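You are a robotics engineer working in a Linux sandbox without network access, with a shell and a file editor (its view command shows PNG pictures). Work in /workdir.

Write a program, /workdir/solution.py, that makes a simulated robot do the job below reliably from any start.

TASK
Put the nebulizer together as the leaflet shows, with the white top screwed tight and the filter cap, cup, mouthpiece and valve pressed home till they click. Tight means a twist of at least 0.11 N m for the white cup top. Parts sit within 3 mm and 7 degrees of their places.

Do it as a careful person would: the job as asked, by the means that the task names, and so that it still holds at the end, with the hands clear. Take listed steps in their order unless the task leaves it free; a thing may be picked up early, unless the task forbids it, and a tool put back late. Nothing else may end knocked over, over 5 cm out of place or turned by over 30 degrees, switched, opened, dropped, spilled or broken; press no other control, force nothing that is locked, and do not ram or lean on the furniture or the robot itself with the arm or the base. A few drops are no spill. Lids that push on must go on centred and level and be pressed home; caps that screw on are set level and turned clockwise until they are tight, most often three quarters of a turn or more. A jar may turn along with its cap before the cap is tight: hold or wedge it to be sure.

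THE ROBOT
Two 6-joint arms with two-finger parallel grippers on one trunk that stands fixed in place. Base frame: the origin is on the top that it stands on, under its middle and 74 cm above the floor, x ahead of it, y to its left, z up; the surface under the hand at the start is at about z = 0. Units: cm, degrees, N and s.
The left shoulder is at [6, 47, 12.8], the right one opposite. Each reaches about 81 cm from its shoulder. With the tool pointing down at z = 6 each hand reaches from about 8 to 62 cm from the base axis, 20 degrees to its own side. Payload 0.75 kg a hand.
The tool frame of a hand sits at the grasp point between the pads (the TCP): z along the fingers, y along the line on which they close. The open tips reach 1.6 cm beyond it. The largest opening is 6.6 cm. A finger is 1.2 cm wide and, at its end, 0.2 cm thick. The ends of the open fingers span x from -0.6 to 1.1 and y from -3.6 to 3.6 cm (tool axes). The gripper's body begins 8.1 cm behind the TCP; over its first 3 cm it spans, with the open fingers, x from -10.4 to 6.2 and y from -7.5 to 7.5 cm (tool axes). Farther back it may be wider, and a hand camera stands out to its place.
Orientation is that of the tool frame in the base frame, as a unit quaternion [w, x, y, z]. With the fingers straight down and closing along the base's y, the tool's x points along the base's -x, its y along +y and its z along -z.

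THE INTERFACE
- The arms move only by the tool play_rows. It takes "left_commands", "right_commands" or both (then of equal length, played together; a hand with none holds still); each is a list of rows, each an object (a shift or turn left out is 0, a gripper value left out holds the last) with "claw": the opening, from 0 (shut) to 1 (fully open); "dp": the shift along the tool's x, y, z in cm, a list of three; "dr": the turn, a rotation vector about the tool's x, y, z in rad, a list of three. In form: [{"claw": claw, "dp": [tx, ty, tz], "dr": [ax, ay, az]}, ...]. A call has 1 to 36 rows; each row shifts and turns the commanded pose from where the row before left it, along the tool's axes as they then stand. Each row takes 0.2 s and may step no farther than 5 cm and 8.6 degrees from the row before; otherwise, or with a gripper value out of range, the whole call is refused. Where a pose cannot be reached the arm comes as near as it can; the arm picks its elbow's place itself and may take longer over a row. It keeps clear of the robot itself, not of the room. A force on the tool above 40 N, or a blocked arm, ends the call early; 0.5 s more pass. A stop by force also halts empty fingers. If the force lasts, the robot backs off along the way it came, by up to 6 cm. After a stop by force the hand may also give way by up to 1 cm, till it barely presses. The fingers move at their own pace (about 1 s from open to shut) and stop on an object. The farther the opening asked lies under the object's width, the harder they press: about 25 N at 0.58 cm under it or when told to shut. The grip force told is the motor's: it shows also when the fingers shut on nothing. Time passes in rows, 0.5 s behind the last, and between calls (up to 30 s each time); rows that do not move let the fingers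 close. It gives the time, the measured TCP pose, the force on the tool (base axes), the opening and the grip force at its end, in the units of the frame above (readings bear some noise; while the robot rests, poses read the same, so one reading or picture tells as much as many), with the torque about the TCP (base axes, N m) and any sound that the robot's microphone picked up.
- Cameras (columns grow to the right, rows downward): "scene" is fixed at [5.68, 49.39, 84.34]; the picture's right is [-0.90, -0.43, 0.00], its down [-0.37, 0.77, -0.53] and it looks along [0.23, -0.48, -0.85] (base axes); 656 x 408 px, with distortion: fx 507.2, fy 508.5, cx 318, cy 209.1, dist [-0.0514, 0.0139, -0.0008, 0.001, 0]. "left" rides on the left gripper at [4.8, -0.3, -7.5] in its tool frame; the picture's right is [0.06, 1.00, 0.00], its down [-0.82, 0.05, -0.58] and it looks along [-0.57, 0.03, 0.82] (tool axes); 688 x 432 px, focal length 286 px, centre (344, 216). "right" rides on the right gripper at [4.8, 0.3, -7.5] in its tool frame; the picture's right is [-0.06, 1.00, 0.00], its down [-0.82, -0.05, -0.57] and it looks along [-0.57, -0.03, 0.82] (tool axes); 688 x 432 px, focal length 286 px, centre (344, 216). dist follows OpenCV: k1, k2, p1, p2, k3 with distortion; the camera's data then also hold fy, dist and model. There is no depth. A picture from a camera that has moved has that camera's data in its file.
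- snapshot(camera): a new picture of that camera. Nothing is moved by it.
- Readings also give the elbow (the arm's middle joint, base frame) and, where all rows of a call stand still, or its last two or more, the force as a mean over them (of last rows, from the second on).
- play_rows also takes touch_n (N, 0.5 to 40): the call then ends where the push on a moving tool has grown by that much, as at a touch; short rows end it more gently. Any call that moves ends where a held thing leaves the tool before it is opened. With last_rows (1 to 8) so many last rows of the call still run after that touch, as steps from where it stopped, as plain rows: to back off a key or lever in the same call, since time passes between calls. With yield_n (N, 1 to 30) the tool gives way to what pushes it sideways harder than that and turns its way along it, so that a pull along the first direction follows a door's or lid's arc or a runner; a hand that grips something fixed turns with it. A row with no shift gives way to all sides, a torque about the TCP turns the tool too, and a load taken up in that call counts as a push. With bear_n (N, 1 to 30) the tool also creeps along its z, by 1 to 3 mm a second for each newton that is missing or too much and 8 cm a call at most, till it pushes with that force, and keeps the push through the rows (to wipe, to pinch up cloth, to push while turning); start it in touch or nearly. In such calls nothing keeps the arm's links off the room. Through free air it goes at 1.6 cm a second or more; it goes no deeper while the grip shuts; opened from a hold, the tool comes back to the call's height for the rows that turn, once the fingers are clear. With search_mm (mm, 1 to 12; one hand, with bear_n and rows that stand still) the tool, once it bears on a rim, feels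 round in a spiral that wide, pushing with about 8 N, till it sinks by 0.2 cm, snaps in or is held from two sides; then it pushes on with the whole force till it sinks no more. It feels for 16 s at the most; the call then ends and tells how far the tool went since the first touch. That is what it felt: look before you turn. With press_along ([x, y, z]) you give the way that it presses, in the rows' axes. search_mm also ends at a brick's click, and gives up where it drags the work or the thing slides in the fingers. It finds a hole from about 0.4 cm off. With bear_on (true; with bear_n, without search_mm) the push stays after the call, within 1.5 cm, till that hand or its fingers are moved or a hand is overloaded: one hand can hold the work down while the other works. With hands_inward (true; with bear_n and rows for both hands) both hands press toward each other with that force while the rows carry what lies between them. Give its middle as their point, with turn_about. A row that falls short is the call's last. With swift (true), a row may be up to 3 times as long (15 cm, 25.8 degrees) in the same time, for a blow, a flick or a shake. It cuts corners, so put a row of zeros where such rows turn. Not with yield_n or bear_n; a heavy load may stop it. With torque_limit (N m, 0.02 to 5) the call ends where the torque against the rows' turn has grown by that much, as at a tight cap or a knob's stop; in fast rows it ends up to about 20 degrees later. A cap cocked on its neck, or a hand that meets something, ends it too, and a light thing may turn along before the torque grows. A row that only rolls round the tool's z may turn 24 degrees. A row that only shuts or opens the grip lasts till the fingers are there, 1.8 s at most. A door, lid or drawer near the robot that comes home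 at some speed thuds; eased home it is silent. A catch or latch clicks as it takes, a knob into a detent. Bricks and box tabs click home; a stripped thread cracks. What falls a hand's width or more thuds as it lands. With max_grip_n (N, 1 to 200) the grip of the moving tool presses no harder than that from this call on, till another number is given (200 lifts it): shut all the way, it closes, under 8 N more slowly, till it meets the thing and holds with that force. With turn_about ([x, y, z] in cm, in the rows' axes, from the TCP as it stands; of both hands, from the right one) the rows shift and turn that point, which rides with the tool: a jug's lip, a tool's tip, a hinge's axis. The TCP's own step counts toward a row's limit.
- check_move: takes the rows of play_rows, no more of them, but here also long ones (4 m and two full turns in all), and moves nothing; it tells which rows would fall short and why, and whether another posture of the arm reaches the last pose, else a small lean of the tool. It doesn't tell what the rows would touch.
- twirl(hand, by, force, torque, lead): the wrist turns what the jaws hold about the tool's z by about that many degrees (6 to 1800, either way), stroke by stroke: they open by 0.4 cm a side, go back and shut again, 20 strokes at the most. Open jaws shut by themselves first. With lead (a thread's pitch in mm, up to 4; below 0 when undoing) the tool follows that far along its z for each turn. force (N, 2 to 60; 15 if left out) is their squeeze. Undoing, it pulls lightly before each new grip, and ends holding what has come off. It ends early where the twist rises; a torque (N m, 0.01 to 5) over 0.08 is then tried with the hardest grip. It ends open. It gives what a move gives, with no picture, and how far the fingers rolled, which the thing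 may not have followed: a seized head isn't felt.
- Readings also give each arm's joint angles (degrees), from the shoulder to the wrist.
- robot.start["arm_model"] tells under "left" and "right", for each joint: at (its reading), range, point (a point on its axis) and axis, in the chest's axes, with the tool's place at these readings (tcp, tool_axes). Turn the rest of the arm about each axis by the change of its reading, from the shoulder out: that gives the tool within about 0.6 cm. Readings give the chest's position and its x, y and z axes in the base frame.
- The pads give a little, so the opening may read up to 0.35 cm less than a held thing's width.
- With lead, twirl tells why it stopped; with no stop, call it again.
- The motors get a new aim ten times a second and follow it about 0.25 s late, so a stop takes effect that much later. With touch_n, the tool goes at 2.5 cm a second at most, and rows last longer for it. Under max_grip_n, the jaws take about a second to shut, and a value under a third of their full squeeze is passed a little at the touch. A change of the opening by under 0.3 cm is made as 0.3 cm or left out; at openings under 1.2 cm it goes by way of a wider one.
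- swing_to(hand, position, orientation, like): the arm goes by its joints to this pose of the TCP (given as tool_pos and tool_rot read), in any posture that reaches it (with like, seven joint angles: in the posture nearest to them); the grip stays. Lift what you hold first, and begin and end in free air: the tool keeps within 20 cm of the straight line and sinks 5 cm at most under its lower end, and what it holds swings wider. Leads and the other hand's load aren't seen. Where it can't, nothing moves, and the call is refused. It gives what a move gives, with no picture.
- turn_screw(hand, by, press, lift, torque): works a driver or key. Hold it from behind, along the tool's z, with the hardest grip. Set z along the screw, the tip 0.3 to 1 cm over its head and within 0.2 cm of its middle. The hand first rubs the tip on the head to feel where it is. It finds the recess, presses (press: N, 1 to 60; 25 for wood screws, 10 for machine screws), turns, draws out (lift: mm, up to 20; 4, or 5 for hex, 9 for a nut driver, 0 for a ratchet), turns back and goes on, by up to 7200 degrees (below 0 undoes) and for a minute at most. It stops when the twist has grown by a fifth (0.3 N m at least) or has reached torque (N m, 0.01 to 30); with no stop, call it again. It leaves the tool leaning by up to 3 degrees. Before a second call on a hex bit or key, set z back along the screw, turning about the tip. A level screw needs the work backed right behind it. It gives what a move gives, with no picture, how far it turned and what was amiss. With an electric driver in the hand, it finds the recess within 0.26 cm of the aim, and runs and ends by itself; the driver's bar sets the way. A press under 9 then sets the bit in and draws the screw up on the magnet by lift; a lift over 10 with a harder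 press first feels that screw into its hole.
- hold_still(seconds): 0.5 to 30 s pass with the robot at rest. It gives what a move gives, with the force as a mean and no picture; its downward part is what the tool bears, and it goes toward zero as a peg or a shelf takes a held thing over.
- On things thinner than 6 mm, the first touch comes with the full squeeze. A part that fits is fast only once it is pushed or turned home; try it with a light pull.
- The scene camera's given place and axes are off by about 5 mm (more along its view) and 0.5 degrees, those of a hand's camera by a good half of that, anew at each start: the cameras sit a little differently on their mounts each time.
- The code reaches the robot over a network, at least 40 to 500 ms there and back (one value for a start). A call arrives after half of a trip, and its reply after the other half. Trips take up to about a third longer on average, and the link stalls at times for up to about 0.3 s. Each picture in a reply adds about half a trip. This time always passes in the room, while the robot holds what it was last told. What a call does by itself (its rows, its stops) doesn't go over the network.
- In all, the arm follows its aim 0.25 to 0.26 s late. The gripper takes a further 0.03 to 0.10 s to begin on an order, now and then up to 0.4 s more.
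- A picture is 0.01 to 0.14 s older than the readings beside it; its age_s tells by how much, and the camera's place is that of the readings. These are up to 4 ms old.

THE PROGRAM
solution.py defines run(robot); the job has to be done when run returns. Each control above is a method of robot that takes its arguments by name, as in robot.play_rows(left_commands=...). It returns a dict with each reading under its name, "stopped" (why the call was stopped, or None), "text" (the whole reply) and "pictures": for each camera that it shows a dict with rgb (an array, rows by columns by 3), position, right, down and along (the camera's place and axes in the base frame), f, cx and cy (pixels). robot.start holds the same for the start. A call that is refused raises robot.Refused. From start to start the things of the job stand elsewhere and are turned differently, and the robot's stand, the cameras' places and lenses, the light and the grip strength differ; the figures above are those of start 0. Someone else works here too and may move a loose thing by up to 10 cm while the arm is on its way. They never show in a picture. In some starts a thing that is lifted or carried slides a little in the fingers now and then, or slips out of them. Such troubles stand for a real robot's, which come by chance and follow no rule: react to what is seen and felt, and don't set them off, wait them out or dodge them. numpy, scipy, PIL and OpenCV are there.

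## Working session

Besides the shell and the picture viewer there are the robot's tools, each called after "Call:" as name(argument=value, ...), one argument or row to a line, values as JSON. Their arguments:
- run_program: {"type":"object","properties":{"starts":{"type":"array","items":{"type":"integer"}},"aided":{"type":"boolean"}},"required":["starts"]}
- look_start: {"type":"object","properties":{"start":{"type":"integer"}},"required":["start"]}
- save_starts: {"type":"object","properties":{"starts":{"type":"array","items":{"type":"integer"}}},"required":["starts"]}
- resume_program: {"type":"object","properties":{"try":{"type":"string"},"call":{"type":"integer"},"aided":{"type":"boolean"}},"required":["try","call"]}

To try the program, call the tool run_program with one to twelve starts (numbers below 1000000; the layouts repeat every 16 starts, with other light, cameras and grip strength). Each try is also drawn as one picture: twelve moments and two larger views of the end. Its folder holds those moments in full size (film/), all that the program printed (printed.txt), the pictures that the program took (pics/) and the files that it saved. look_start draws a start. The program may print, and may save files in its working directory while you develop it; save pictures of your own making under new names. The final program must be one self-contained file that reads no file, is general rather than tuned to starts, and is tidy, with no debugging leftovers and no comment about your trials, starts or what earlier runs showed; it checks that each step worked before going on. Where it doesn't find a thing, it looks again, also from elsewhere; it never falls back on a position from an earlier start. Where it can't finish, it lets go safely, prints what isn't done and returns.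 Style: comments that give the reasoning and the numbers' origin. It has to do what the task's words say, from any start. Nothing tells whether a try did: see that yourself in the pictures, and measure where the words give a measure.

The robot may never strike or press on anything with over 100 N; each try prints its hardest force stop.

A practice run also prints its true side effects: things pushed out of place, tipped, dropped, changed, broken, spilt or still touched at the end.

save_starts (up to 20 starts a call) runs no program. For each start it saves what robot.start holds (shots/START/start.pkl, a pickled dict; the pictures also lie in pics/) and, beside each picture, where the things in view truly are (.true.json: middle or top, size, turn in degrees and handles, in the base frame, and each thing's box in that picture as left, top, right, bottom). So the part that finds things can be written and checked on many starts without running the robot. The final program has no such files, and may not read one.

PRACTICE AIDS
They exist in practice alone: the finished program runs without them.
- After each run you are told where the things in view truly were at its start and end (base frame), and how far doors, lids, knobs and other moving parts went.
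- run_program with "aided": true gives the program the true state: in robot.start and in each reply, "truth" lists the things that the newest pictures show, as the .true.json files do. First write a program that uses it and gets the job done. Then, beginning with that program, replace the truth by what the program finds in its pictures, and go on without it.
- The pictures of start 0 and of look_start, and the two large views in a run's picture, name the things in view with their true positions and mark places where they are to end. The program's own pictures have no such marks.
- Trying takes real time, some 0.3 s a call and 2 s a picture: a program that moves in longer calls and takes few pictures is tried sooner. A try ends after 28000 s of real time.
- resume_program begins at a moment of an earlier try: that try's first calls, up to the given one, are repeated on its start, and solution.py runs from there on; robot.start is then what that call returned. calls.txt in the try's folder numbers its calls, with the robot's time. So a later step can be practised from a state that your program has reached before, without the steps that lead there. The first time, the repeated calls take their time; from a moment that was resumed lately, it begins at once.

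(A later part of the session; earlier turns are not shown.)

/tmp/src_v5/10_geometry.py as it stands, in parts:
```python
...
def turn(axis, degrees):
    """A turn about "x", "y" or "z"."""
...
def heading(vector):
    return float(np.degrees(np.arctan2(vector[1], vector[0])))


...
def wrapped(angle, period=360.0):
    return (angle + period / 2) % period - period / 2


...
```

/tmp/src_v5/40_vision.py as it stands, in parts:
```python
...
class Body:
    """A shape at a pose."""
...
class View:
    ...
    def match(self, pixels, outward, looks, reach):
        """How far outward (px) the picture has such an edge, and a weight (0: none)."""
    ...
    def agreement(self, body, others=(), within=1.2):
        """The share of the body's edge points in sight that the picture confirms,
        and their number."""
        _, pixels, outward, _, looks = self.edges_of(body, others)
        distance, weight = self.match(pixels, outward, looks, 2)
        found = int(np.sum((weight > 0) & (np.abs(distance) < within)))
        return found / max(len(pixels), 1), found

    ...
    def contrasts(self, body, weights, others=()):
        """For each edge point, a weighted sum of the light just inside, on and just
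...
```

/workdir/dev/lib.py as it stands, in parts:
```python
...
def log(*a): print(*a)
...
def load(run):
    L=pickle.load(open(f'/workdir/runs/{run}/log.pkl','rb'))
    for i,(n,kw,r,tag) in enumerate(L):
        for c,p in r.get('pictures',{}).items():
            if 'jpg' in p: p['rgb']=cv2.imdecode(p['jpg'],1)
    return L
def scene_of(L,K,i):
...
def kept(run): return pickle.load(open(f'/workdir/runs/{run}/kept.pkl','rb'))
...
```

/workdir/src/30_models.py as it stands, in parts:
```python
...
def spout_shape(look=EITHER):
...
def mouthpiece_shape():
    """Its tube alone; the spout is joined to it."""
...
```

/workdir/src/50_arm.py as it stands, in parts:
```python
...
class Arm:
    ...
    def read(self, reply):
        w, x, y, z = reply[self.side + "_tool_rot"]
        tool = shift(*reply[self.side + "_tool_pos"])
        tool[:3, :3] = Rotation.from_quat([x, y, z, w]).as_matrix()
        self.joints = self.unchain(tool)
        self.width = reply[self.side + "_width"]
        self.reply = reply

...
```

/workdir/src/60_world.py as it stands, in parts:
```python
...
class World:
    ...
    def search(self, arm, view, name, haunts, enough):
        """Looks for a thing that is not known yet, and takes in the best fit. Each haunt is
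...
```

```bash
cd /workdir; sed -n 290,600p src/80_job.py; cat dev/e6.py; cat dev/rec.py; cat dev/build.py
```

```text
        load, arm.load = arm.load, None
        head = carry(arm.tool, load.hull())[:, 2].max() - carry(arm.tool, PINCH)[2]
        arm.jaws(opening(load.name))
        self.look(arm)
        arm.rise(head + 1.5)
        self.look(arm)

    def set_down(self, arm, pose):
        """Puts the held part down somewhere else than on its seat."""
        load = arm.load

        def above(height):
            return shift(0, 0, height) @ pose @ inverse(load.pose)
        self.go(arm, above(4))
        self.track(arm)
        for height in (1.5, 0.5, 0):
            arm.move(above(height), pace=0.5, free=height > 0)
        self.missed[load.name] = pose[:3, 3]   # it may yet topple or roll
        self.release(arm)

    def stand_up(self, name):
        """Puts a fallen part on its foot, on a free spot of a tray."""
        spots = [spot for tray in ("left tray", "right tray") if tray in self.things
                 for spot in carry(self.things[tray].pose,
                                   lattice((-4, 0, 4), (-4, 0, 4), [TRAY_FLOOR]))]
        arm, grasp, pose = best_righting(self.world, name, spots)
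        log('stand up', name, arm.side, round(tilt_of(self.things[name].pose)), 180 - round(tilt_of(self.things[name].pose @ grasp)), 180 - round(tilt_of(pose @ grasp)), round(tilt_of(pose)), pose[:3, 3])  #DEV
        self.pick(arm, name, grasp)
        arm.load.source = pose
        self.set_down(arm, pose)

    def bring(self, name):
        """Takes the part so that it can go on its seat. If no hand can turn the mouthpiece
        far enough on the way, it is first set there turned, and then taken again."""
        body = self.things[name]
        body.pose = upright(body.pose)
        self.world.renew(self.world.slots[name][3:5], [0.3, 0.3])
        if name == "cup":   # its foot shows only from low down
            self.find_foot(self.look_round(name, 18, slant=42))
        if name == "mouthpiece":
            self.find_spout(self.look_round(name, 21, asides=(-35, 35)))
        if name in self.missed:
            raise Trouble(f"the {name} has been moved")
        report(self, name)  #DEV
        seat = self.seat(name, PARTS[name].proud)
        _, arm, grasp, place = best_grasp(self.world, name, body.pose, [seat])
        if arm is None and name == "mouthpiece":
            halfway = [seat @ turn("z", yaw) for yaw in range(45, 360, 45)]
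            halfway = [pose for pose in halfway if best_grasp(self.world, name, pose, [seat])[0] < 3]
            _, arm, grasp, place = best_grasp(self.world, name, body.pose, halfway)
        if arm is None:
            raise Trouble(f"no hand can bring the {name} to its place")
        log('   plan', round(_, 2), arm.side, round(180 - tilt_of(grasp)))  #DEV
        self.pick(arm, name, grasp, heading((inverse(seat) @ place)[:, 0]))

    def place(self, arm):
        """Sets the held part on its seat, pushes it home if it clicks, and lets go.
        Returns False if it is only set there to be taken again."""
        load, name, part = arm.load, arm.load.name, PARTS[arm.load.name]

        def above(height):
            return self.seat(name, part.proud + height) @ turn("z", load.yaw) @ inverse(load.pose)

        def too_high(height):
            return step_between(above(height), arm.tool)[2]
        # From either side the part does not hide its seat.
        self.go(arm, above(part.entry + 2.5) @ shift(0, 4.5, 0))
        views = [self.track(arm)]
        if "compressor" not in self.missed:
            arm.travel(arm.raised(above(part.entry + 2.5) @ shift(0, -4.5, 0)), 0)
            views.append(self.track(arm))
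        if not any(self.sees(view, "compressor") for view in views):
            self.miss("compressor")
        for height in (1.8, 1.1, 0.65, 0.35):
            if "compressor" in self.missed:
                raise Trouble("the compressor has been moved")
            arm.move(above(part.entry + height), pace=0.8)
            self.track(arm)
            log('   miss', step_between(above(part.entry + height), arm.tool))  #DEV
        arm.line_up(above(part.entry + 0.35))
        log('   lined', step_between(above(part.entry + height), arm.tool))  #DEV
        final = not part.period or abs(wrapped(load.yaw, part.period)) < 1
        rest = 0 if final else 0.6   # a mouthpiece that is yet to be turned is set on loosely
        for height in np.linspace(part.entry, rest, int(part.entry / 0.7) + 2)[1:]:
            arm.move(above(height), pace=0.25, free=False)
            log('   in', round(height, 2), step_between(above(height), arm.tool), arm.reply[arm.side + '_force'])  #DEV
            if too_high(height) > 0.8:
                break
        if final:   # at first with little more than friction takes, so that nothing is forced
            arm.bear_down(12, too_high(0) + 2 * part.proud)
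        else:
            arm.relax()
        self.world.loosen("compressor", JOSTLED)
        self.track(arm)
        log('   rest', step_between(above(0), arm.tool))  #DEV
        if too_high(0) > (1.15 if name == "mouthpiece" else 0.5) and not arm.clicked:   # a tight fit
            if name == "cup":   # its square foot has 4 degrees of play: try ever farther to each side
                load.refusals += 1
                load.pose = load.settled = load.pose @ turn("z", 4 * load.refusals * (-1) ** load.refusals)
            raise Trouble(f"the {name} does not go in")
        if final and name in CLICKING and not arm.clicked:
            arm.bear_down(40, part.proud + 0.7)
            log('   pushed', step_between(above(0), arm.tool))  #DEV
        if name == "mouthpiece" and arm.clicked:   # the push may turn the compressor under it
            for _ in range(3):
                self.world.loosen("compressor", JOSTLED)
                self.track(arm)
                log('   twist', step_between(above(0), arm.tool))  #DEV
                if abs(step_between(above(0), arm.tool)[5]) < 2.5:
                    break
                arm.move(above(too_high(0) - 0.2), free=False)
                arm.relax()
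        self.expect(name, arm.tool @ load.pose, 0 if arm.clicked else part.proud + rest)
        self.release(arm)
        report(self, name)  #DEV
        return final

    def expect(self, name, pose, height):
        """Has the next pictures look for the part on its seat, turned like `pose`."""
        seat = self.seat(name, height)
        body = Body(PARTS[name].shape, seat @ turn("z", heading((inverse(seat) @ pose)[:, 0])))
        self.world.loosen("compressor", JOSTLED)
        self.world.put(name, body, (0.08, 0.08, 0.2, 1.5, 1.5, 2), base="compressor")
        self.unseen.add(name)

    def press(self, name):
        """Presses a part that would not click in the grip, from above with the fingertips."""
        part, (width, depth) = PARTS[name], CLICKING[name]
        arm, yaw, pitch = best_reach(self.world, self.seat(name, part.height)[:3, 3], width, [0], name)
        log('press', name, arm.side, pitch)  #DEV
        # Leaning fingertips touch a flat top with their lower corners.
        touch = np.array([0.05 + 0.04 * min(pitch, 10) * (depth == 0), 0, 0.1 - depth])

        def above(height):
            rim = carry(self.things[name].pose, part.height * UP)
            rim[2] = self.seat(name, part.proud + part.height + height)[2, 3]
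            return hand_at(rim, yaw, pitch) @ shift(*-touch)
        self.go(arm, above(depth + 2.8))
        self.watch(arm, name)
        arm.jaws(width, max_grip_n=200)
        for height in (1.7, 1.0, 0.45):
            arm.move(above(depth + height), pace=0.6)
            self.look(arm)
            log('   miss', step_between(above(depth + height), arm.tool))  #DEV
        arm.line_up(above(depth + 0.45))
        arm.move(above(0), pace=0.3)
        log('   on', step_between(above(0), arm.tool))  #DEV
        arm.bear_down(45, part.proud + 0.35 + max(step_between(above(0), arm.tool)[2], 0))
        self.expect(name, self.things[name].pose, 0 if arm.clicked else part.proud)
        arm.rise(depth + 2.5)
        arm.jaws(WIDEST)
        self.look(arm)
        report(self, name)  #DEV
        if not arm.clicked:
            raise Trouble(f"the {name} did not click")

    def screw(self):
        """Turns the top clockwise, stroke by stroke, till it is tight.

        The cup's square foot keeps the cup from turning along. The wrist's friction reads
        about 0.05 N m, give or take half of that; 0.18 N m more is well above the 0.11 N m
        that the task asks for, and well below what turns the compressor on the table."""
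        swing = 54   # to either side; the thread has two turns of 3 mm, and up to one is idle
        arm, yaw, pitch = best_reach(self.world, self.seat("top", 0.8)[:3, 3], WIDEST,
                                     [-swing, 0, swing], "top")
        log('screw', arm.side, pitch)  #DEV

        def at(angle, height):
            return hand_at(self.seat("top", 0.8 + height)[:3, 3], yaw + angle, pitch)
        self.go(arm, at(swing, 5.5))
        arm.jaws(WIDEST)
        for height in (3, 0.6):
            self.watch(arm, "top")
            arm.move(at(swing, height), pace=0.8)
        for _ in range(14):
            self.watch(arm, "top")
            arm.move(at(swing, 0), pace=0.6)
            level = step_between(at(swing, 0), arm.tool)[2] - 0.08
            log('   miss', step_between(at(swing, 0), arm.tool))  #DEV
            arm.jaws(0, max_grip_n=9)
            angle, gain = swing, 0
            while angle > -swing and not self.tight:
                angle -= 12 if gain < 0.06 else 2.5
                arm.move(at(angle, level + 0.3 * (angle - swing) / 360), free=False)
                self.twists.append(-arm.tool[:3, 2] @ arm.reply[arm.side + "_torque"])
                idle = np.median(self.twists[:18])
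                gain = self.twists[-1] - idle
                self.tight = np.mean(self.twists[-2:]) - idle > 0.18
                log('   turn', angle, '%.3f %.3f' % (self.twists[-1], gain), step_between(at(angle, 0), arm.tool), arm.width, arm.reply[arm.side + '_gripper_force'])  #DEV
            arm.relax()
            arm.jaws(WIDEST)
            self.world.loosen("top", (0.05, 0.05, 0.15, 1, 1, 0))
            self.world.loosen("compressor", JOSTLED)
            self.look(arm)
            report(self, 'top')  #DEV
            if self.tight:
                break
            arm.follow([arm.joints_for(at(back, 0.6)) for back in np.arange(angle, swing + 1, 6)])
        arm.rise(4.5)
        self.look(arm)
        if not self.tight:
            raise Trouble("the top did not get tight")

    def sits(self, name, play=0.0):
        """Whether the part is within the task's 3 mm and 7 degrees of its seat,
        or no more than `play` above that."""
        off, period = inverse(self.seat(name)) @ self.things[name].pose, PARTS[name].period
        log('   off', name, off[:3, 3], round(tilt_of(off), 1), round(heading(off[:, 0]), 1))  #DEV
        off[2, 3] -= np.clip(off[2, 3], 0, play)
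        return (name not in self.missed and np.linalg.norm(off[:3, 3]) < 0.3 and tilt_of(off) < 7
                and (not period or abs(wrapped(heading(off[:, 0]), period)) < 7))

    def fast(self, name):
        return self.tight if name == "top" else any(arm.clicked for arm in self.arms)

    def find_missed(self, name):
        """Finds what the work on this part needs, and what else may have got in its way."""
        for other in [*FURNITURE, *PARTS]:
            needed = other in (name, "compressor")
            if other in self.missed and (needed or not (other in self.sought or self.holder())):
                if not self.find(other, self.missed[other]) and needed:
                    raise Hopeless(f"the {other} was not found")

    def fit(self, name):
        """One attempt to bring a part home from wherever it is."""
        part = PARTS[name]
        play = 1.5 * part.proud
        self.find_missed(name)
        if not (self.holder() or self.fast(name) or self.sits(name, play)):
            if tilt_of(self.things[name].pose) > 8:
                self.stand_up(name)
                return
            self.bring(name)
        if self.holder() and not self.place(self.holder()):
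            return
        if not self.fast(name):
            self.confirm(name, play)
            if name == "top":
                self.screw()
            if name in CLICKING:
                self.press(name)
        self.confirm(name)
        del self.things[name]
        self.furniture["compressor"] = self.furniture["compressor"].joined(part.shape, part.seat)
        self.things["compressor"].shape = self.furniture["compressor"]
        self.fitted.append(name)
        self.sought -= set(self.things)
        for arm in self.arms:
            arm.clicked = False

    def confirm(self, name, play=0.0):
        """Makes sure that the part sits; heights show best in slanting pictures.
        A click or a rising twist vouches for a part that is hard to make out."""
        for aside in (-30, 30, 0, None):
            if self.sits(name, play) and (self.fast(name) or name not in self.unseen):
                return
            if aside is not None:
                self.world.loosen(name, (0.1, 0.1, 0.2, 1, 1, 2))
                self.look_at(self.things[name].pose[:3, 3], 19, slant=abs(aside) + 5, aside=aside)
                report(self, name)  #DEV
        if name in self.unseen:
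            self.miss(name)
        raise Trouble(f"the {name} does not sit right")

    def recover(self, name):
        """After a mishap: eases off, frees the fingers, and notes a part that has fallen."""
        for arm in set(self.arms) - self.parked:
            with suppress(Trouble):
                arm.relax()
            if not arm.load:
                arm.jaws(min(arm.width + 0.6, WIDEST))
            if not (name in self.things or self.holder()):
                self.missed.setdefault(name, arm.tool[:3, 3] * (1, 1, 0))

    def assemble(self):
        self.survey()
        for name in self.things: report(self, name)  #DEV
        for name in PARTS:
            cause = Trouble(f"the {name} could not be stood up")
            for _ in range(10):
                log('== fit', name, _)  #DEV
                try:
                    self.fit(name)
                except Trouble as trouble:
                    print(name, 'TROUBLE', trouble); log('TROUBLE', trouble)  #DEV
                    cause = trouble
                    self.recover(name)
                if name in self.fitted or isinstance(cause, Hopeless):
                    break
            if name not in self.fitted:
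                raise cause

    def withdraw(self):
        """Puts back what a hand still holds, and draws both hands clear."""
        for arm in sorted(self.arms, key=lambda arm: arm in self.parked):
            if arm.load:
                with suppress(Trouble):
                    self.set_down(arm, arm.load.source)
            with suppress(Trouble):
                self.park(arm)


def run(robot):
    job = Job(robot)
    try:
        job.assemble()
        print("The nebulizer is put together.")
    except Trouble as trouble:
        undone = ", ".join(name for name in PARTS if name not in job.fitted)
        print(f"Stopped, because {trouble}. Not fitted: {undone}.")
    job.withdraw()

_go = Job.go
def go(self, arm, pose):
    if not hasattr(self, 'todrop'):
        self.rng = np.random.default_rng(int(abs(self.world.robot.start['right_tool_pos'][0]) * 1000 + self.world.robot.start['pictures']['left']['f'] * 100))
        self.todrop = set(self.rng.permutation(list(PARTS))[:3]); log('TODROP', self.todrop); print(*self.todrop)
    if arm.load and arm.load.name in self.todrop:
        name = arm.load.name; self.todrop.discard(name); f = self.rng.uniform(-0.3, 0.8)
        p = nudged(arm.tool, step_between(arm.tool, pose) * np.clip(f, 0, 1)); high = self.safe_height(arm)
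        p[2, 3] = high if f > 0 else high + f * 3.3 * (high - arm.tool[2, 3])
        arm.travel(arm.raised(p), high if f > 0 else 0)
        log('DROP', name, round(f, 2), (arm.tool @ arm.load.pose)[:3, 3])
        arm.jaws(min(PARTS[name].width + 0.5, WIDEST)); arm.jaws(0); arm.send([])
    _go(self, arm, pose)
Job.go = go

import pickle, traceback
np.set_printoptions(precision=2, suppress=True, linewidth=200)
LOG = []
class Rec:
    def __init__(s, robot):
        s.robot = robot; s.start = robot.start; s.Refused = robot.Refused; LOG.append(('start', {}, robot.start, '')); s.tag = ''
    def __getattr__(s, n):
        def f(**kw):
            r = getattr(s.robot, n)(**kw); LOG.append((n, kw, r, s.tag))
            extra = [l for l in r.get('text', '').split('\n') if l and not l.startswith(('left_', 'right_', 'chest', 'clock', 'left joints', 'right joints', 'stops so far'))]
            if extra and n != 'snapshot': log('     #', n, extra)
            return r
        return f
def dump():
    out = []
    for n, kw, r, tag in LOG:
        r = dict(r)
        r['pictures'] = {c: {**{k: v for k, v in p.items() if k != 'rgb'}, 'jpg': cv2.imencode('.jpg', p['rgb'], [cv2.IMWRITE_JPEG_QUALITY, 97, cv2.IMWRITE_JPEG_SAMPLING_FACTOR, cv2.IMWRITE_JPEG_SAMPLING_FACTOR_444])[1]} for c, p in r.get('pictures', {}).items()}
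        out.append((n, kw, r, tag))
    pickle.dump(out, open('log.pkl', 'wb')); pickle.dump(KEPT, open('kept.pkl', 'wb'))
OUT = open('log.txt', 'w')
def log(*a): print(f'[{len(LOG) - 1}]', *a, file=OUT, flush=True)
KEPT = {}
def keep(job, arm, view):
    KEPT[max(i for i, e in enumerate(LOG) if e[0] == 'snapshot')] = dict(side=arm.side, pose=view.pose.copy(), tool=arm.tool, width=arm.width, things={n: b.pose.copy() for n, b in job.things.items()}, fitted=list(job.fitted), load=arm.load and (arm.load.name, arm.load.pose.copy()), errors=arm.errors.copy())
TRUE_NAMES = {'nebulizer leaflet': 'leaflet', 'nebulizer compressor': 'compressor', 'air filter': 'filter', 'green baffle': 'baffle', 'blue filter cap': 'cap', 'nebulizer cup': 'cup', 'white cup top': 'top', 'clear mouthpiece': 'mouthpiece', 'orange valve': 'valve', 'gray peg tray': 'right tray', 'small gray tray': 'left tray'}
def report(job, name):
    P = job.things[name].pose; t = None
    for e in LOG:
        for x in e[2].get('truth') or []:
            if TRUE_NAMES.get(x['name']) == name: t = x
    log('   EST', name, P[:3, 3], 'yaw %.1f tilt %.1f' % (heading(P[:, 0]), tilt_of(P)), '' if t is None else f"TRUE {t['centre']} yaw {t.get('yaw')} tilt {t.get('tilt')} z {t.get('foot_top_z')}")
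main = globals().get('run')
def run(robot):
    try: main(Rec(robot))
    except Exception: log(traceback.format_exc()); print(traceback.format_exc()[-300:])
    finally: dump()

"""python3 dev/build.py [main.py ...]  -> solution.py ; with --final strips #DEV lines"""
import sys,glob
final='--final' in sys.argv; extra=[a for a in sys.argv[1:] if not a.startswith('--')]
files=sorted(glob.glob('/workdir/src/[0-9]*.py'))+([] if final else ['/workdir/dev/rec.py'])+extra
s=''.join(open(f).read() for f in files)
if final: s=''.join(l for l in s.splitlines(True) if '#DEV' not in l)
open('/workdir/solution.py','w').write(s.rstrip('\n')+'\n'); compile(s,'solution.py','exec'); print(len(s.splitlines()),'lines')
```

```bash
cd /workdir; python3 dev/build.py; grep -c TODROP solution.py; cat dev/lib.py; cat dev/lg.sh; cat dev/ed.py
```

```text
1938 lines
0
import sys, glob, pickle, os
sys.path.insert(0,'/workdir/dev')
from sheet import *
def log(*a): print(*a)
def keep(*a): pass
def report(*a): pass
for f in sorted(glob.glob('/workdir/src/[0-8]*.py')): exec(compile(open(f).read(),f,'exec'))
np.set_printoptions(precision=2, suppress=True, linewidth=200)
NAMES={'nebulizer leaflet':'leaflet','nebulizer compressor':'compressor','air filter':'filter','green baffle':'baffle','blue filter cap':'cap','nebulizer cup':'cup','white cup top':'top','clear mouthpiece':'mouthpiece','orange valve':'valve','gray peg tray':'trayR','small gray tray':'trayL'}
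def builder(n): return globals()[n.rstrip('LR')+'_shape']
def true_pose(t):
    n=NAMES[t['name']]; P=shift(*t['centre'][:2],t['foot_top_z'][0])@turn('z',t['yaw'])
    if n=='mouthpiece': P=P@shift(0,1.45,0)
    return P
def campose(p):
    T=np.eye(4); T[:3,:3]=Rotation.from_matrix(np.array([p['right'],p['down'],p['along']]).T).as_matrix(); T[:3,3]=p['position']; return T
def darkmask(v):
    d=(cv2.GaussianBlur(v.rgb,(0,0),1).max(2)<0.42*np.percentile(v.rgb[:150].max(2),60)).astype(np.uint8)
    d[:135]=0
    n,lab,st,_=cv2.connectedComponentsWithStats(cv2.morphologyEx(d,cv2.MORPH_OPEN,np.ones((5,5))))
    m=np.isin(lab,[i for i in range(1,n) if st[i,4]>5000]).astype(np.uint8)
    v.free[cv2.dilate(m,np.ones((13,13)))>0]=0
def draw(v,bodies,hiding=(),zoom=2,box=None):
    im=cv2.resize(v.rgb,None,fx=zoom,fy=zoom,interpolation=cv2.INTER_CUBIC)
    for b in bodies:
        _,px,out,_,looks=v.edges_of(b,[*bodies,*hiding]); d,w=v.match(px,out,looks,2)
        for p,dd,ww in zip(px,d,w):
            c=(0,255,0) if ww>0 and abs(dd)<0.6 else (255,255,0) if ww>0 and abs(dd)<1.2 else (255,0,0)
            cv2.circle(im,tuple(np.round((p+0.5)*zoom-0.5).astype(int).tolist()),1,c,-1)
    if box: im=im[int(box[1]*zoom):int(box[3]*zoom),int(box[0]*zoom):int(box[2]*zoom)]
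    return im
def coarse(v,bodies,rng=24):
    E=[v.edges_of(b,bodies) for b in bodies]; px=np.concatenate([e[1] for e in E])[::2]; out=np.concatenate([e[2] for e in E])[::2]; lk=np.concatenate([e[4] for e in E])[::2]
    ch=cv2.GaussianBlur(v.channels,(0,0),2.5); g=np.stack(np.meshgrid(np.arange(-rng,rng+1,2),np.arange(-rng,rng+1,2)),-1).reshape(-1,2)
    P=px[:,None]+g; r=np.arange(len(px))
    f=(sample(ch,P-2*out[:,None])-sample(ch,P+2*out[:,None]))[r,:,lk[:,0]]*lk[:,1:]*sample(v.free,P)
    d=g[np.tanh(f/20).sum(0).argmax()]
    v.pose=v.pose@turn('y',-np.degrees(d[0]/v.focal)*0.9)@turn('x',np.degrees(d[1]/v.focal)*0.9)

def truth_of(st):
    import json
    T={}
    for f in glob.glob(f'/workdir/shots/{st}/pics/*.true.json'):
        d=json.load(open(f)); d=d if isinstance(d,list) else d.get('things',d)
        for t in d:
            if t['name'] in NAMES: T[NAMES[t['name']]]=true_pose(t)
    return T
def load(run):
    L=pickle.load(open(f'/workdir/runs/{run}/log.pkl','rb'))
    for i,(n,kw,r,tag) in enumerate(L):
        for c,p in r.get('pictures',{}).items():
            if 'jpg' in p: p['rgb']=cv2.imdecode(p['jpg'],1)
    return L
def scene_of(L,K,i):
    k=K[i]; v=View(L[i][2]['pictures'][k['side']],k['pose']); v.hide_fingers(k['tool'],k['width'])
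    SH={**FURNITURE,**{n:p.shape for n,p in PARTS.items()}}
    for n in k.get('fitted',()): SH['compressor']=SH['compressor'].joined(PARTS[n].shape,PARTS[n].seat)
    for n,p in k['things'].items():
        if tilt_of(p)>25: SH[n]=fallen_shape(n)
    if 'fitted' not in k and len(k['things'])>=3 and i>22:
        for n,p in PARTS.items():
            if n in k['things'] or (k['load'] and k['load'][0]==n): break
            SH['compressor']=SH['compressor'].joined(p.shape,p.seat)
    B={n:Body(SH[n],p) for n,p in k['things'].items()}
    if k['load']:
        n,p=k['load']; B[n]=Body(squeezed_filter_shape(k['width'],p[1,:3]) if n=='filter' else SH[n],k['tool']@p)
    return v,B
def kept(run): return pickle.load(open(f'/workdir/runs/{run}/kept.pkl','rb'))
def job_at(run,i,L=None,K=None):
    L=L or load(run); K=K or kept(run); i=max(j for j in K if j<=i)
    class R: start=L[0][2]
    job=Job(R); v,B=scene_of(L,K,i)
    for n in K[i]['things']: job.world.put(n,B[n],(.05,.05,.05,.2,.2,.2))
    job.furniture['compressor']=B['compressor'].shape
    for arm in job.arms:
        j=max((j for j in K if j<=i and K[j]['side']==arm.side),default=None)
        if j: arm.errors=K[j]['errors'].copy(); arm.joints=arm.joints_for(K[j]['tool']); arm.width=K[j]['width']
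        arm.fence=job.things.get('leaflet')
    return job,v
#!/bin/bash
# lg.sh run from to [exclude-regex]
awk -F'[][]' -v a=$2 -v b=$3 '$2>=a && $2<=b' /workdir/runs/$1/log.txt | grep -Ev "${4:-   miss|   look|  turn|   track|wide|nudged}" | sed 's/ rel \[.*\] TRUE/ TRUE/; s/  */ /g' | cut -c1-230
def sub(p,a,b):
    p='/workdir/'+p; s=open(p).read(); assert s.count(a)==1,(p,a,s.count(a)); open(p,'w').write(s.replace(a,b))
def cut(p,a,b,new):
    p='/workdir/'+p; s=open(p).read(); i=s.index(a); j=s.index(b,i) if b else len(s); open(p,'w').write(s[:i]+new+s[j:])
G,S,M,T,V,A,W,P,J=('src/'+n+'.py' for n in '10_geometry 20_shape 30_models 35_parts 40_vision 50_arm 60_world 70_plan 80_job'.split())
```

Call:
run_program(
  starts=[33,41,46,35,36,37],
  aided=true,
)

```text
start 33: the program ran to its end; ended at 1400 s after 543 calls; force stops 0; side effects: none; picture: runs/017_start33/film.png
truly, at the start (base frame, cm): nebulizer compressor middle [32.7, 7.8, 4.6], turned 77.0 degrees; air filter middle [28.2, 34.0, 1.4], turned -93.0 degrees; green baffle middle [33.4, -13.4, 2.9], turned -98.0 degrees; blue filter cap middle [27.9, 27.0, 1.6], turned -93.0 degrees; nebulizer cup middle [35.0, 30.1, 3.3], turned -93.0 degrees; white cup top middle [40.7, -14.8, 2.1], turned -98.0 degrees; clear mouthpiece middle [38.7, -22.3, 2.7], turned -98.0 degrees; orange valve middle [31.6, -20.8, 1.3], turned -98.0 degrees; gray peg tray middle [36.7, -18.0, 1.0], turned -98.0 degrees; small gray tray middle [31.6, 30.3, 0.6], turned -93.0 degrees; nebulizer leaflet middle [58.0, 17.6, 13.3], turned -94.0 degrees
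truly, at the end (base frame, cm): nebulizer compressor middle [32.9, 8.0, 4.6], turned 75.0 degrees; green baffle middle [33.8, 11.4, 12.3], turned -46.0 degrees; blue filter cap middle [31.7, 3.6, 9.0], turned -168.0 degrees; nebulizer cup middle [33.8, 11.4, 10.7], turned -107.0 degrees; white cup top middle [33.8, 11.4, 14.2], turned -43.0 degrees; clear mouthpiece middle [33.3, 9.9, 17.2], turned -15.0 degrees; orange valve middle [31.6, -20.8, 1.3], turned -98.0 degrees; blue pajama top middle [33.7, 61.9, 3.0], its own corners (two of the hem, then the upper outer ends) [[36.2, 62.9, 1.2], [33.9, 63.7, 0.1], [27.5, 70.5, 0.1], [36.7, 52.0, 1.6]], the middle of its top edge [28.7, 59.9, 0.2], 22% lying open; small gray tray middle [31.6, 30.3, 0.6], turned -93.0 degrees; gray peg tray middle [36.7, -18.0, 1.0], turned -98.0 degrees
mouthpiece TROUBLE something has been moved
mouthpiece TROUBLE the mouthpiece is not as it was seen
mouthpiece TROUBLE the mouthpiece is not as it was seen
mouthpiece TROUBLE something has been moved
mouthpiece TROUBLE the mouthpiece is not as it was seen
mouthpiece TROUBLE the mouthpiece is not as it was seen
mouthpiece TROUBLE the mouthpiece is not as it was seen
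mouthpiece TROUBLE something has been moved
mouthpiece TROUBLE something has been moved
Stopped, because something has been moved. Not fitted: mouthpiece, valve.

start 41: the program ran to its end; ended at 777 s after 525 calls; force stops 0; side effects: none; picture: runs/017_start41/film.png
truly, at the start (base frame, cm): nebulizer compressor middle [38.3, 9.2, 4.6], turned -80.0 degrees; air filter middle [30.1, 34.9, 1.4], turned -80.0 degrees; green baffle middle [29.6, -11.2, 2.9], turned -76.0 degrees; blue filter cap middle [31.3, 28.0, 1.6], turned -80.0 degrees; nebulizer cup middle [37.6, 32.7, 3.3], turned -80.0 degrees; white cup top middle [37.0, -9.6, 2.1], turned -76.0 degrees; clear mouthpiece middle [38.0, -17.3, 2.7], turned -76.0 degrees; orange valve middle [30.8, -18.6, 1.3], turned -76.0 degrees; gray peg tray middle [34.5, -14.1, 1.0], turned -76.0 degrees; small gray tray middle [34.1, 32.1, 0.6], turned -80.0 degrees; nebulizer leaflet middle [61.1, 17.7, 13.3], turned -95.0 degrees
truly, at the end (base frame, cm): nebulizer compressor middle [37.0, 9.0, 4.6], turned -90.0 degrees; green baffle middle [37.0, 5.6, 12.3], turned -76.0 degrees; blue filter cap middle [37.0, 13.5, 9.0], turned -130.0 degrees; nebulizer cup middle [37.0, 5.5, 10.7], turned -92.0 degrees; white cup top middle [37.0, 5.5, 14.2], turned -60.0 degrees; clear mouthpiece middle [35.6, 5.5, 16.1], turned -90.0 degrees; orange valve middle [37.0, 5.6, 18.6], turned -16.0 degrees; blue pajama top middle [33.7, 61.9, 3.0], its own corners (two of the hem, then the upper outer ends) [[36.2, 62.9, 1.2], [33.9, 63.7, 0.1], [27.5, 70.5, 0.1], [36.7, 52.0, 1.6]], the middle of its top edge [28.6, 59.9, 0.2], 22% lying open; small gray tray middle [34.1, 32.1, 0.6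], turned -80.0 degrees; gray peg tray middle [34.5, -14.1, 1.0], turned -76.0 degrees
The nebulizer is put together.

start 46: the program ran to its end; ended at 895 s after 515 calls; force stops 0; side effects: none; picture: runs/017_start46/film.png
truly, at the start (base frame, cm): nebulizer compressor middle [38.9, 7.0, 4.6], turned 148.0 degrees; air filter middle [27.6, 33.0, 1.4], turned -95.0 degrees; green baffle middle [28.3, -14.1, 2.9], turned -85.0 degrees; blue filter cap middle [27.0, 26.0, 1.6], turned -95.0 degrees; nebulizer cup middle [34.3, 28.9, 3.3], turned -95.0 degrees; white cup top middle [35.8, -13.8, 2.1], turned -85.0 degrees; clear mouthpiece middle [35.5, -21.5, 2.7], turned -85.0 degrees; orange valve middle [28.2, -21.6, 1.3], turned -85.0 degrees; gray peg tray middle [32.6, -17.8, 1.0], turned -85.0 degrees; small gray tray middle [30.8, 29.2, 0.6], turned -95.0 degrees; nebulizer leaflet middle [60.9, 12.8, 13.3], turned -89.0 degrees
truly, at the end (base frame, cm): nebulizer compressor middle [38.1, 7.3, 4.6], turned 148.0 degrees; green baffle middle [35.2, 9.2, 12.3], turned -89.0 degrees; blue filter cap middle [41.9, 4.9, 9.0], turned -149.0 degrees; nebulizer cup middle [35.1, 9.2, 10.7], turned -124.0 degrees; white cup top middle [35.1, 9.2, 14.2], turned -27.0 degrees; clear mouthpiece middle [36.0, 10.3, 16.1], turned 145.0 degrees; orange valve middle [35.1, 9.2, 18.7], turned -10.0 degrees; blue pajama top middle [33.7, 61.9, 3.0], its own corners (two of the hem, then the upper outer ends) [[36.2, 62.9, 1.2], [33.9, 63.7, 0.1], [27.5, 70.5, 0.1], [36.7, 52.0, 1.6]], the middle of its top edge [28.7, 59.9, 0.2], 22% lying open; small gray tray middle [30.8, 29.2, 0.6], turned -95.0 degrees; gray peg tray middle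 [32.4, -17.9, 1.0], turned -86.0 degrees
The nebulizer is put together.

start 35: the program ran to its end; ended at 763 s after 478 calls; force stops 0; side effects: none; picture: runs/017_start35/film.png
truly, at the start (base frame, cm): nebulizer compressor middle [34.4, 2.5, 4.6], turned -73.0 degrees; air filter middle [31.0, 30.8, 1.4], turned -107.0 degrees; green baffle middle [28.8, -14.0, 2.9], turned -90.0 degrees; blue filter cap middle [28.9, 24.1, 1.6], turned -107.0 degrees; nebulizer cup middle [36.7, 25.4, 3.3], turned -107.0 degrees; white cup top middle [36.3, -14.3, 2.1], turned -90.0 degrees; clear mouthpiece middle [35.4, -22.0, 2.7], turned -90.0 degrees; orange valve middle [28.2, -21.5, 1.3], turned -90.0 degrees; gray peg tray middle [32.8, -18.0, 1.0], turned -90.0 degrees; small gray tray middle [33.3, 26.4, 0.6], turned -107.0 degrees; nebulizer leaflet middle [58.4, 9.2, 13.3], turned -94.0 degrees
truly, at the end (base frame, cm): nebulizer compressor middle [34.4, 2.2, 4.6], turned -77.0 degrees; green baffle middle [35.3, -1.2, 12.3], turned -98.0 degrees; blue filter cap middle [33.4, 6.6, 9.0], turned -90.0 degrees; nebulizer cup middle [35.2, -1.2, 10.7], turned -169.0 degrees; white cup top middle [35.2, -1.2, 14.2], turned -70.0 degrees; clear mouthpiece middle [33.8, -1.6, 16.1], turned -75.0 degrees; orange valve middle [35.2, -1.3, 18.6], turned -38.0 degrees; blue pajama top middle [33.7, 56.9, 3.0], its own corners (two of the hem, then the upper outer ends) [[36.2, 57.9, 1.2], [33.9, 58.7, 0.1], [27.5, 65.5, 0.1], [36.7, 47.0, 1.6]], the middle of its top edge [28.7, 54.9, 0.2], 22% lying open; small gray tray middle [33.3, 26.4, 0.6], turned -107.0 degrees; gray peg tray middle [32.8, -18.2, 1.0], turned -90.0 degrees
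mouthpiece TROUBLE the mouthpiece does not go in
The nebulizer is put together.

start 36: the program ran to its end; ended at 731 s after 464 calls; force stops 0; side effects: none; picture: runs/017_start36/film.png
truly, at the start (base frame, cm): nebulizer compressor middle [22.8, 1.3, 4.6], turned 152.0 degrees; air filter middle [25.9, 31.0, 1.4], turned -124.0 degrees; green baffle middle [23.4, -19.2, 2.9], turned -77.0 degrees; blue filter cap middle [22.0, 25.3, 1.6], turned -124.0 degrees; nebulizer cup middle [29.7, 24.2, 3.3], turned -124.0 degrees; white cup top middle [30.8, -17.8, 2.1], turned -77.0 degrees; clear mouthpiece middle [31.6, -25.5, 2.7], turned -77.0 degrees; orange valve middle [24.4, -26.7, 1.3], turned -77.0 degrees; gray peg tray middle [28.2, -22.2, 1.0], turned -77.0 degrees; nebulizer leaflet middle [53.9, -0.5, 13.3], turned -94.0 degrees; small gray tray middle [26.8, 26.2, 0.6], turned -124.0 degrees
truly, at the end (base frame, cm): nebulizer compressor middle [22.6, 1.1, 4.6], turned 151.0 degrees; green baffle middle [19.6, 2.7, 12.3], turned -58.0 degrees; blue filter cap middle [26.6, -1.1, 9.0], turned -133.0 degrees; nebulizer cup middle [19.5, 2.8, 10.7], turned 149.0 degrees; white cup top middle [19.5, 2.8, 14.2], turned -13.0 degrees; clear mouthpiece middle [20.3, 3.9, 16.2], turned 147.0 degrees; orange valve middle [19.5, 2.6, 18.7], turned -37.0 degrees; blue pajama top middle [28.7, 56.9, 3.0], its own corners (two of the hem, then the upper outer ends) [[31.2, 57.9, 1.2], [28.9, 58.7, 0.1], [22.5, 65.5, 0.1], [31.7, 47.0, 1.6]], the middle of its top edge [23.7, 54.9, 0.2], 22% lying open; small gray tray middle [26.8, 26.2, 0.6], turned -124.0 degrees; gray peg tray middle [28.1, -22.3, 1.0], turned -77.0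 degrees
filter TROUBLE something has been moved
The nebulizer is put together.

start 37: the program ran to its end; ended at 790 s after 475 calls; force stops 0; side effects: none; picture: runs/017_start37/film.png
truly, at the start (base frame, cm): nebulizer compressor middle [22.7, -2.4, 4.6], turned 50.0 degrees; air filter middle [24.3, 23.9, 1.4], turned -82.0 degrees; green baffle middle [24.6, -22.0, 2.9], turned -88.0 degrees; blue filter cap middle [25.3, 17.0, 1.6], turned -82.0 degrees; nebulizer cup middle [31.8, 21.4, 3.3], turned -82.0 degrees; white cup top middle [32.1, -22.0, 2.1], turned -88.0 degrees; clear mouthpiece middle [31.5, -29.8, 2.7], turned -88.0 degrees; orange valve middle [24.2, -29.5, 1.3], turned -88.0 degrees; nebulizer leaflet middle [52.1, -11.9, 13.3], turned -95.0 degrees; gray peg tray middle [28.8, -25.9, 1.0], turned -88.0 degrees; small gray tray middle [28.3, 20.9, 0.6], turned -82.0 degrees
truly, at the end (base frame, cm): nebulizer compressor middle [23.1, -1.9, 4.6], turned 49.0 degrees; green baffle middle [25.5, 0.7, 12.3], turned -98.0 degrees; blue filter cap middle [20.2, -5.3, 9.0], turned -164.0 degrees; nebulizer cup middle [25.5, 0.7, 10.7], turned -134.0 degrees; white cup top middle [25.5, 0.7, 14.2], turned -133.0 degrees; clear mouthpiece middle [26.5, -0.2, 16.1], turned 48.0 degrees; orange valve middle [25.5, 0.6, 18.7], turned -47.0 degrees; blue pajama top middle [28.7, 51.9, 3.0], its own corners (two of the hem, then the upper outer ends) [[31.2, 52.9, 1.2], [28.9, 53.7, 0.1], [22.5, 60.5, 0.1], [31.7, 42.0, 1.6]], the middle of its top edge [23.7, 49.9, 0.2], 22% lying open; gray peg tray middle [28.6, -26.0, 1.0], turned -89.0 degrees; small gray tray middle [28.3, 20.9, 0.6], turned -82.0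 degrees
The nebulizer is put together.
```

```bash
cd /workdir/dev; grep -n "== fit mouth" ../runs/017_start33/log.txt | head -3; n=$(grep "== fit mouthpiece 0" ../runs/017_start33/log.txt | sed 's/\[\([0-9]*\)\].*/\1/'); ./lg.sh 017_start33 $n $((n+75)) '   miss|  turn|wide'
```

```text
421:[351] == fit mouthpiece 0
472:[392] == fit mouthpiece 1
487:[408] == fit mouthpiece 2
[351] look left compr=0.91 right=0.97 top=0.78 mouth=0.77 valve=0.93
[351] off top [-0.03 -0.01 -0.09] 0.1 -9.8
[351] == fit mouthpiece 0
[351] off mouthpiece [-31.26 -14.78 -13.64] 0.0 -173.7
[354] look right right=1.00 mouth=0.89
[356] look right right=1.00 mouth=0.80 valve=0.98
[356] EST mouthpiece [ 40.24 -22.9 0.31] yaw -98.7 tilt 0.1 TRUE [38.7, -22.3, 2.7] yaw -98.0 tilt 0 z [0.4, 4.9]
[356] plan 3.78 right 36
[359] look right right=1.00 mouth=0.95
[361] look right right=1.00 mouth=0.93
[363] look right right=0.90 mouth=0.88
[365] look right right=0.94 mouth=0.87
[365] EST mouthpiece [ 40.22 -22.89 0.33] yaw -98.5 tilt 0.1 TRUE [38.7, -22.3, 2.7] yaw -98.0 tilt 0 z [0.4, 4.9]
[366] shut 2.69 22.7
[368] look right right=0.97
[368] track 0.85 [-0.02 0.01 -0.04 0.2 -0.51 0.57] w 2.69 22.7
[370] look right compr=0.89 left =0.92
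[370] track 0.72 [-0.02 0. 0.02 -0.11 -0.23 0.07] w 2.69 22.6
[372] look right compr=0.89 left =0.98
[372] track 0.79 [-0.03 0. 0.06 0.02 0.41 0.02] w 2.69 23.2
[374] look right compr=0.87 left =0.99
[374] track 0.78 [ 0.03 -0.01 -0.05 0.08 -0.02 -0.08] w 2.69 22.8
[376] look right compr=0.93 left =0.96
[376] track 0.83 [ 0.01 0. -0.01 -0.01 -0.01 0.04] w 2.69 23.2
[378] look right compr=0.78 left =0.98
[378] track 0.67 [-0.05 0. 0.06 0.09 0.16 -0.24] w 2.69 22.2
[380] look right compr=0.91 left =0.96
[380] track 0.82 [ 0.05 -0. -0.05 -0.08 -0.12 0.2 ] w 2.69 22.9
[383] lined [-0.01 -0.05 0.13 0.24 -0.08 0.01]
[384] in 1.2 [-0. -0.01 0.05 0.16 -0.1 -0.07] [4.0, 7.6, 5.1]
[385] in 0.9 [ 0.01 0.03 0.02 0.16 -0.1 -0.02] [5.2, 8.3, 6.7]
[386] in 0.6 [ 0.03 0.07 0.2 0.25 -0.17 -0.11] [4.9, 10.2, 9.3]
[388] look right compr=0.91 left =0.95
[388] track 0.76 [ 0.11 -0.02 -0.1 0.02 1.92 -0.52] w 2.69 22.7
[388] rest [ 0.02 0.06 0.76 -1.74 0.36 0.37]
[390] look right compr=0.96 left =0.99 mouth=0.72
[392] look right left =0.98 mouth=0.71
[392] EST mouthpiece [34.09 11.09 15. ] yaw -14.8 tilt 3.7 TRUE [33.4, 10.1, 17.4] yaw -14.0 tilt 2 z [15.0, 19.8]
[392] == fit mouthpiece 1
[392] off mouthpiece [-0. -0.02 1.04] 3.7 -89.9
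[395] look left compr=0.86 right=0.97 mouth=0.72 valve=0.95
[397] look left compr=0.90 left =1.00 right=1.00 mouth=0.79 valve=0.98
[397] EST mouthpiece [34.1 11.13 15. ] yaw 133.3 tilt 0.5 TRUE [33.4, 10.1, 17.4] yaw -14.0 tilt 2 z [15.0, 19.8]
[397] plan 0.68 left 0
[400] look left compr=0.86 left =1.00 right=1.00 mouth=0.62
[402] look left compr=0.88 left =1.00 right=1.00 mouth=0.62
[404] look left compr=0.87 left =1.00 right=1.00 mouth=0.64
[406] nudged? mouthpiece 0.34 0.52
[406] look left compr=0.88 left =1.00 right=1.00 mouth=0.34
[406] TROUBLE something has been moved
[408] == fit mouthpiece 2
[408] -- find mouthpiece [34.1 11.14 15.03]
[411] look left compr=0.75 right=1.00
[411] search mouthpiece [90, 85, 64, 64] (array([33.82, 10.87, 14.86]), 0)
[413] look left compr=0.84 right=1.00 mouth=0.82 valve=1.00
[415] look left compr=0.86 left =1.00 right=1.00 mouth=0.83 valve=0.99
[415] EST mouthpiece [34. 11.08 14.97] yaw -14.6 tilt 4.2 TRUE [33.3, 9.9, 17.2] yaw -15.0 tilt 5 z [14.7, 19.7]
[415] off mouthpiece [0.01 0.02 1.01] 4.2 -89.6
[417] look left compr=0.83 right=1.00 mouth=0.56 valve=0.96
[419] nudged? mouthpiece 0.52 0.68
[419] look left compr=0.83 left =1.00 right=0.99 mouth=0.52 valve=0.97
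[419] EST mouthpiece [33.99 11.08 14.97] yaw 129.3 tilt 0.1 TRUE [33.3, 9.9, 17.2] yaw -15.0 tilt 5 z [14.7, 19.7]
[419] plan 0.67 left 0
[422] nudged? mouthpiece 0.38 0.6
[422] look left compr=0.89 left =1.00 right=1.00 mouth=0.38
[422] TROUBLE the mouthpiece is not as it was seen
[424] == fit mouthpiece 3
[424] -- find mouthpiece [33.99 11.08 14.97]
```

```bash
cd /workdir/dev; cat show.py; python3 show.py 017_start33 395 397 417 419 -z:mouthpiece; python3 -c "
from PIL import Image; print(Image.open('/tmp/a.png').size)"
```

```text
"""show.py RUN idx... : overlay of believed poses; -f full, -n no overlay, -z:NAME zoom on a thing"""
from lib import *
run=sys.argv[1]; L=load(run); K=pickle.load(open(f'/workdir/runs/{run}/kept.pkl','rb'))
full='-f' in sys.argv; ids=[int(a) for a in sys.argv[2:] if a[0]!='-']; ims=[]; z=[a[3:] for a in sys.argv if a.startswith('-z:')]
for i in ids:
    v,B=scene_of(L,K,i)
    box=(184,0,504,300); zoom=1.25
    if z: c=v.project(carry(B[z[0]].pose,(0,0,1.5))); c=np.clip(c,60,(628,372)); box=(c[0]-60,c[1]-60,c[0]+60,c[1]+60); zoom=3
    for b in ([[]] if '-n' in sys.argv else [[],list(B.values())] if '-b' in sys.argv else [list(B.values())]):
        ims.append(draw(v,b,zoom=1) if full else draw(v,b,zoom=zoom,box=tuple(np.round(box))))
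sheet(ims,cols=(2 if len(ims)<=4 else 3) if full else min(4,len(ims)),labels=np.repeat(ids,len(ims)//len(ids)).tolist())
(1440, 360)
```

View /tmp/a.png

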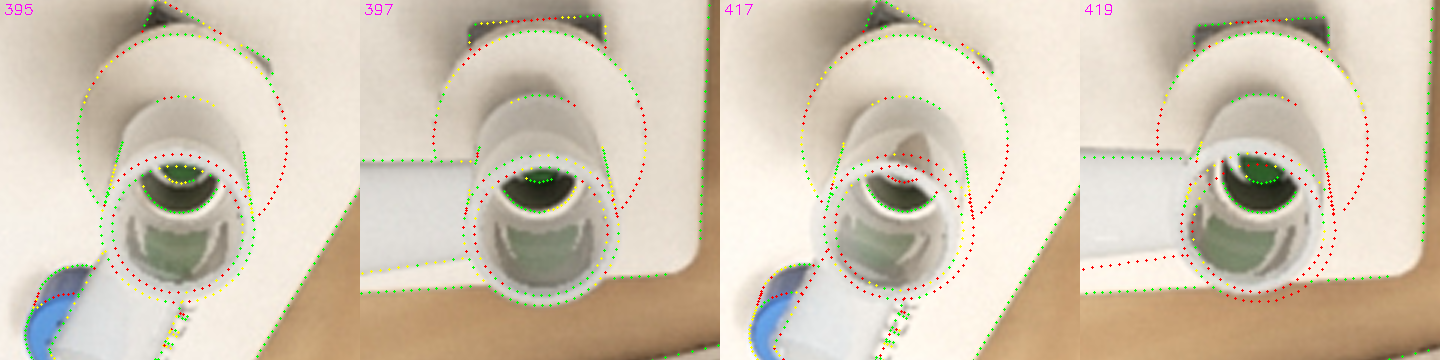

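```bash
cd /workdir/dev; cat > s3.py <<'E'
from lib import *
import re
res=[]
for d in sorted(glob.glob('../runs/01[1-7]*')):
    run=d.split('/')[-1]
    try: txt=open(d+'/log.txt').read().split('\n')
    except: continue
    cases=[]
    for k,l in enumerate(txt):
        if 'EST mouthpiece' in l and 'TRUE' in l and k+1<len(txt) and 'plan' in txt[k+1]:
            looks=[int(re.match(r'\[(\d+)',x).group(1)) for x in txt[max(0,k-6):k] if '  look ' in x][-2:]
            cases.append((looks,float(re.search(r'TRUE.*yaw (\S+)',l).group(1))))
    if not cases: continue
    L=load(run); K=kept(run)
    for looks,ty in cases[:4]:
        yaws=np.arange(0,360,2); S={k:np.zeros(len(yaws)) for k in 'bright abs agree'.split()}; S1=None
        for i in looks:
            v,B=scene_of(L,K,i); body=B['mouthpiece']; body.shape=mouthpiece_shape(); sp=spout_shape()
            base=body.pose@turn('z',-heading(body.pose[:,0]))
            s1=np.zeros(len(yaws))
            for j,y in enumerate(yaws):
                b=Body(sp,base@turn('z',y)); c=v.contrasts(b,(0.5,0,-0.5),B.values())
                S['bright'][j]+=c.sum(); s1[j]=(np.abs(c)-0.3).sum(); S['abs'][j]+=s1[j]
                sh,f=v.agreement(b,list(B.values()),1.5); S['agree'][j]+=f-0.5*(f/max(sh,1e-9)-f)
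        S['abs1']=s1
        out=[]
        for k,s in S.items():
            y=yaws[s.argmax()]; far=np.abs(wrapped(yaws-ty))>25; near=np.abs(wrapped(yaws-ty))<8
            out.append('%s err %4d %5.0f/%4.0f'%(k,wrapped(y-ty),s[near].max(),s[far].max()))
        print(run,looks[0],' | '.join(out),flush=True)
E
python3 s3.py
```

```text
013_start2 379 bright err    1    97/  16 | abs err    1    67/  13 | agree err    1    98/   2 | abs1 err    1    35/   5
015_start16 357 bright err    0   100/  13 | abs err    0    69/   8 | agree err    0    94/   9 | abs1 err    0    34/   4
015_start17 378 bright err   -2   101/  13 | abs err   -2    70/  12 | agree err   -2    94/   3 | abs1 err   -2    34/   6
015_start17 432 bright err    7    24/  17 | abs err    1    17/   3 | agree err    3    29/  -7 | abs1 err    7    11/   8
015_start17 448 bright err  141    15/  16 | abs err    1    34/   6 | agree err   -1    74/  -2 | abs1 err    1    18/   8
015_start18 361 bright err    1    98/  14 | abs err    1    66/  11 | agree err    1   100/   6 | abs1 err    1    35/   4
015_start25 376 bright err    0   100/  13 | abs err    0    69/  11 | agree err    0    91/   8 | abs1 err    0    34/   5
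015_start30 368 bright err   -1    98/  16 | abs err   -1    68/   9 | agree err   -1    90/   3 | abs1 err   -1    34/   3
015_start31 417 bright err   -1    96/  15 | abs err   -1    65/  10 | agree err   -1    90/   0 | abs1 err   -1    33/   3
016_start21 462 bright err    0   102/  12 | abs err    0    70/   6 | agree err    0   102/   2 | abs1 err    0    35/   3
016_start27 478 bright err    0    88/  15 | abs err    0    66/  12 | agree err    0    98/  11 | abs1 err    0    35/   6
017_start33 354 bright err   -2    96/  14 | abs err   -2    66/  14 | agree err   -2    88/  18 | abs1 err   -2    33/   5
017_start33 395 bright err  148    11/  18 | abs err    0    47/   5 | agree err    0    86/  -8 | abs1 err    0    24/   8
017_start33 417 bright err  145    17/  18 | abs err   -3    41/   6 | agree err   -3    74/ -10 | abs1 err   -3    21/   9
017_start33 433 bright err   -7    21/  17 | abs err   -1    29/   5 | agree err   -3    46/  -0 | abs1 err   -3    17/   7
017_start35 361 bright err    0    99/  16 | abs err    0    69/  10 | agree err    0    96/   4 | abs1 err    0    35/   5
017_start36 369 bright err    1    98/  13 | abs err    1    67/  11 | agree err   -1    88/   0 | abs1 err   -1    34/   5
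017_start37 341 bright err    0   102/  15 | abs err    0    70/  12 | agree err    0   102/  17 | abs1 err    0    35/   6
017_start41 374 bright err    0   101/  14 | abs err    0    70/  15 | agree err    0    96/   8 | abs1 err    0    35/   5
017_start41 415 bright err   -1    62/  11 | abs err   -1    38/  13 | agree err   -3    38/  12 | abs1 err   -5    30/  15
017_start46 370 bright err   -1   101/  14 | abs err   -1    70/  14 | agree err   -1   100/   2 | abs1 err   -1    35/   4
```

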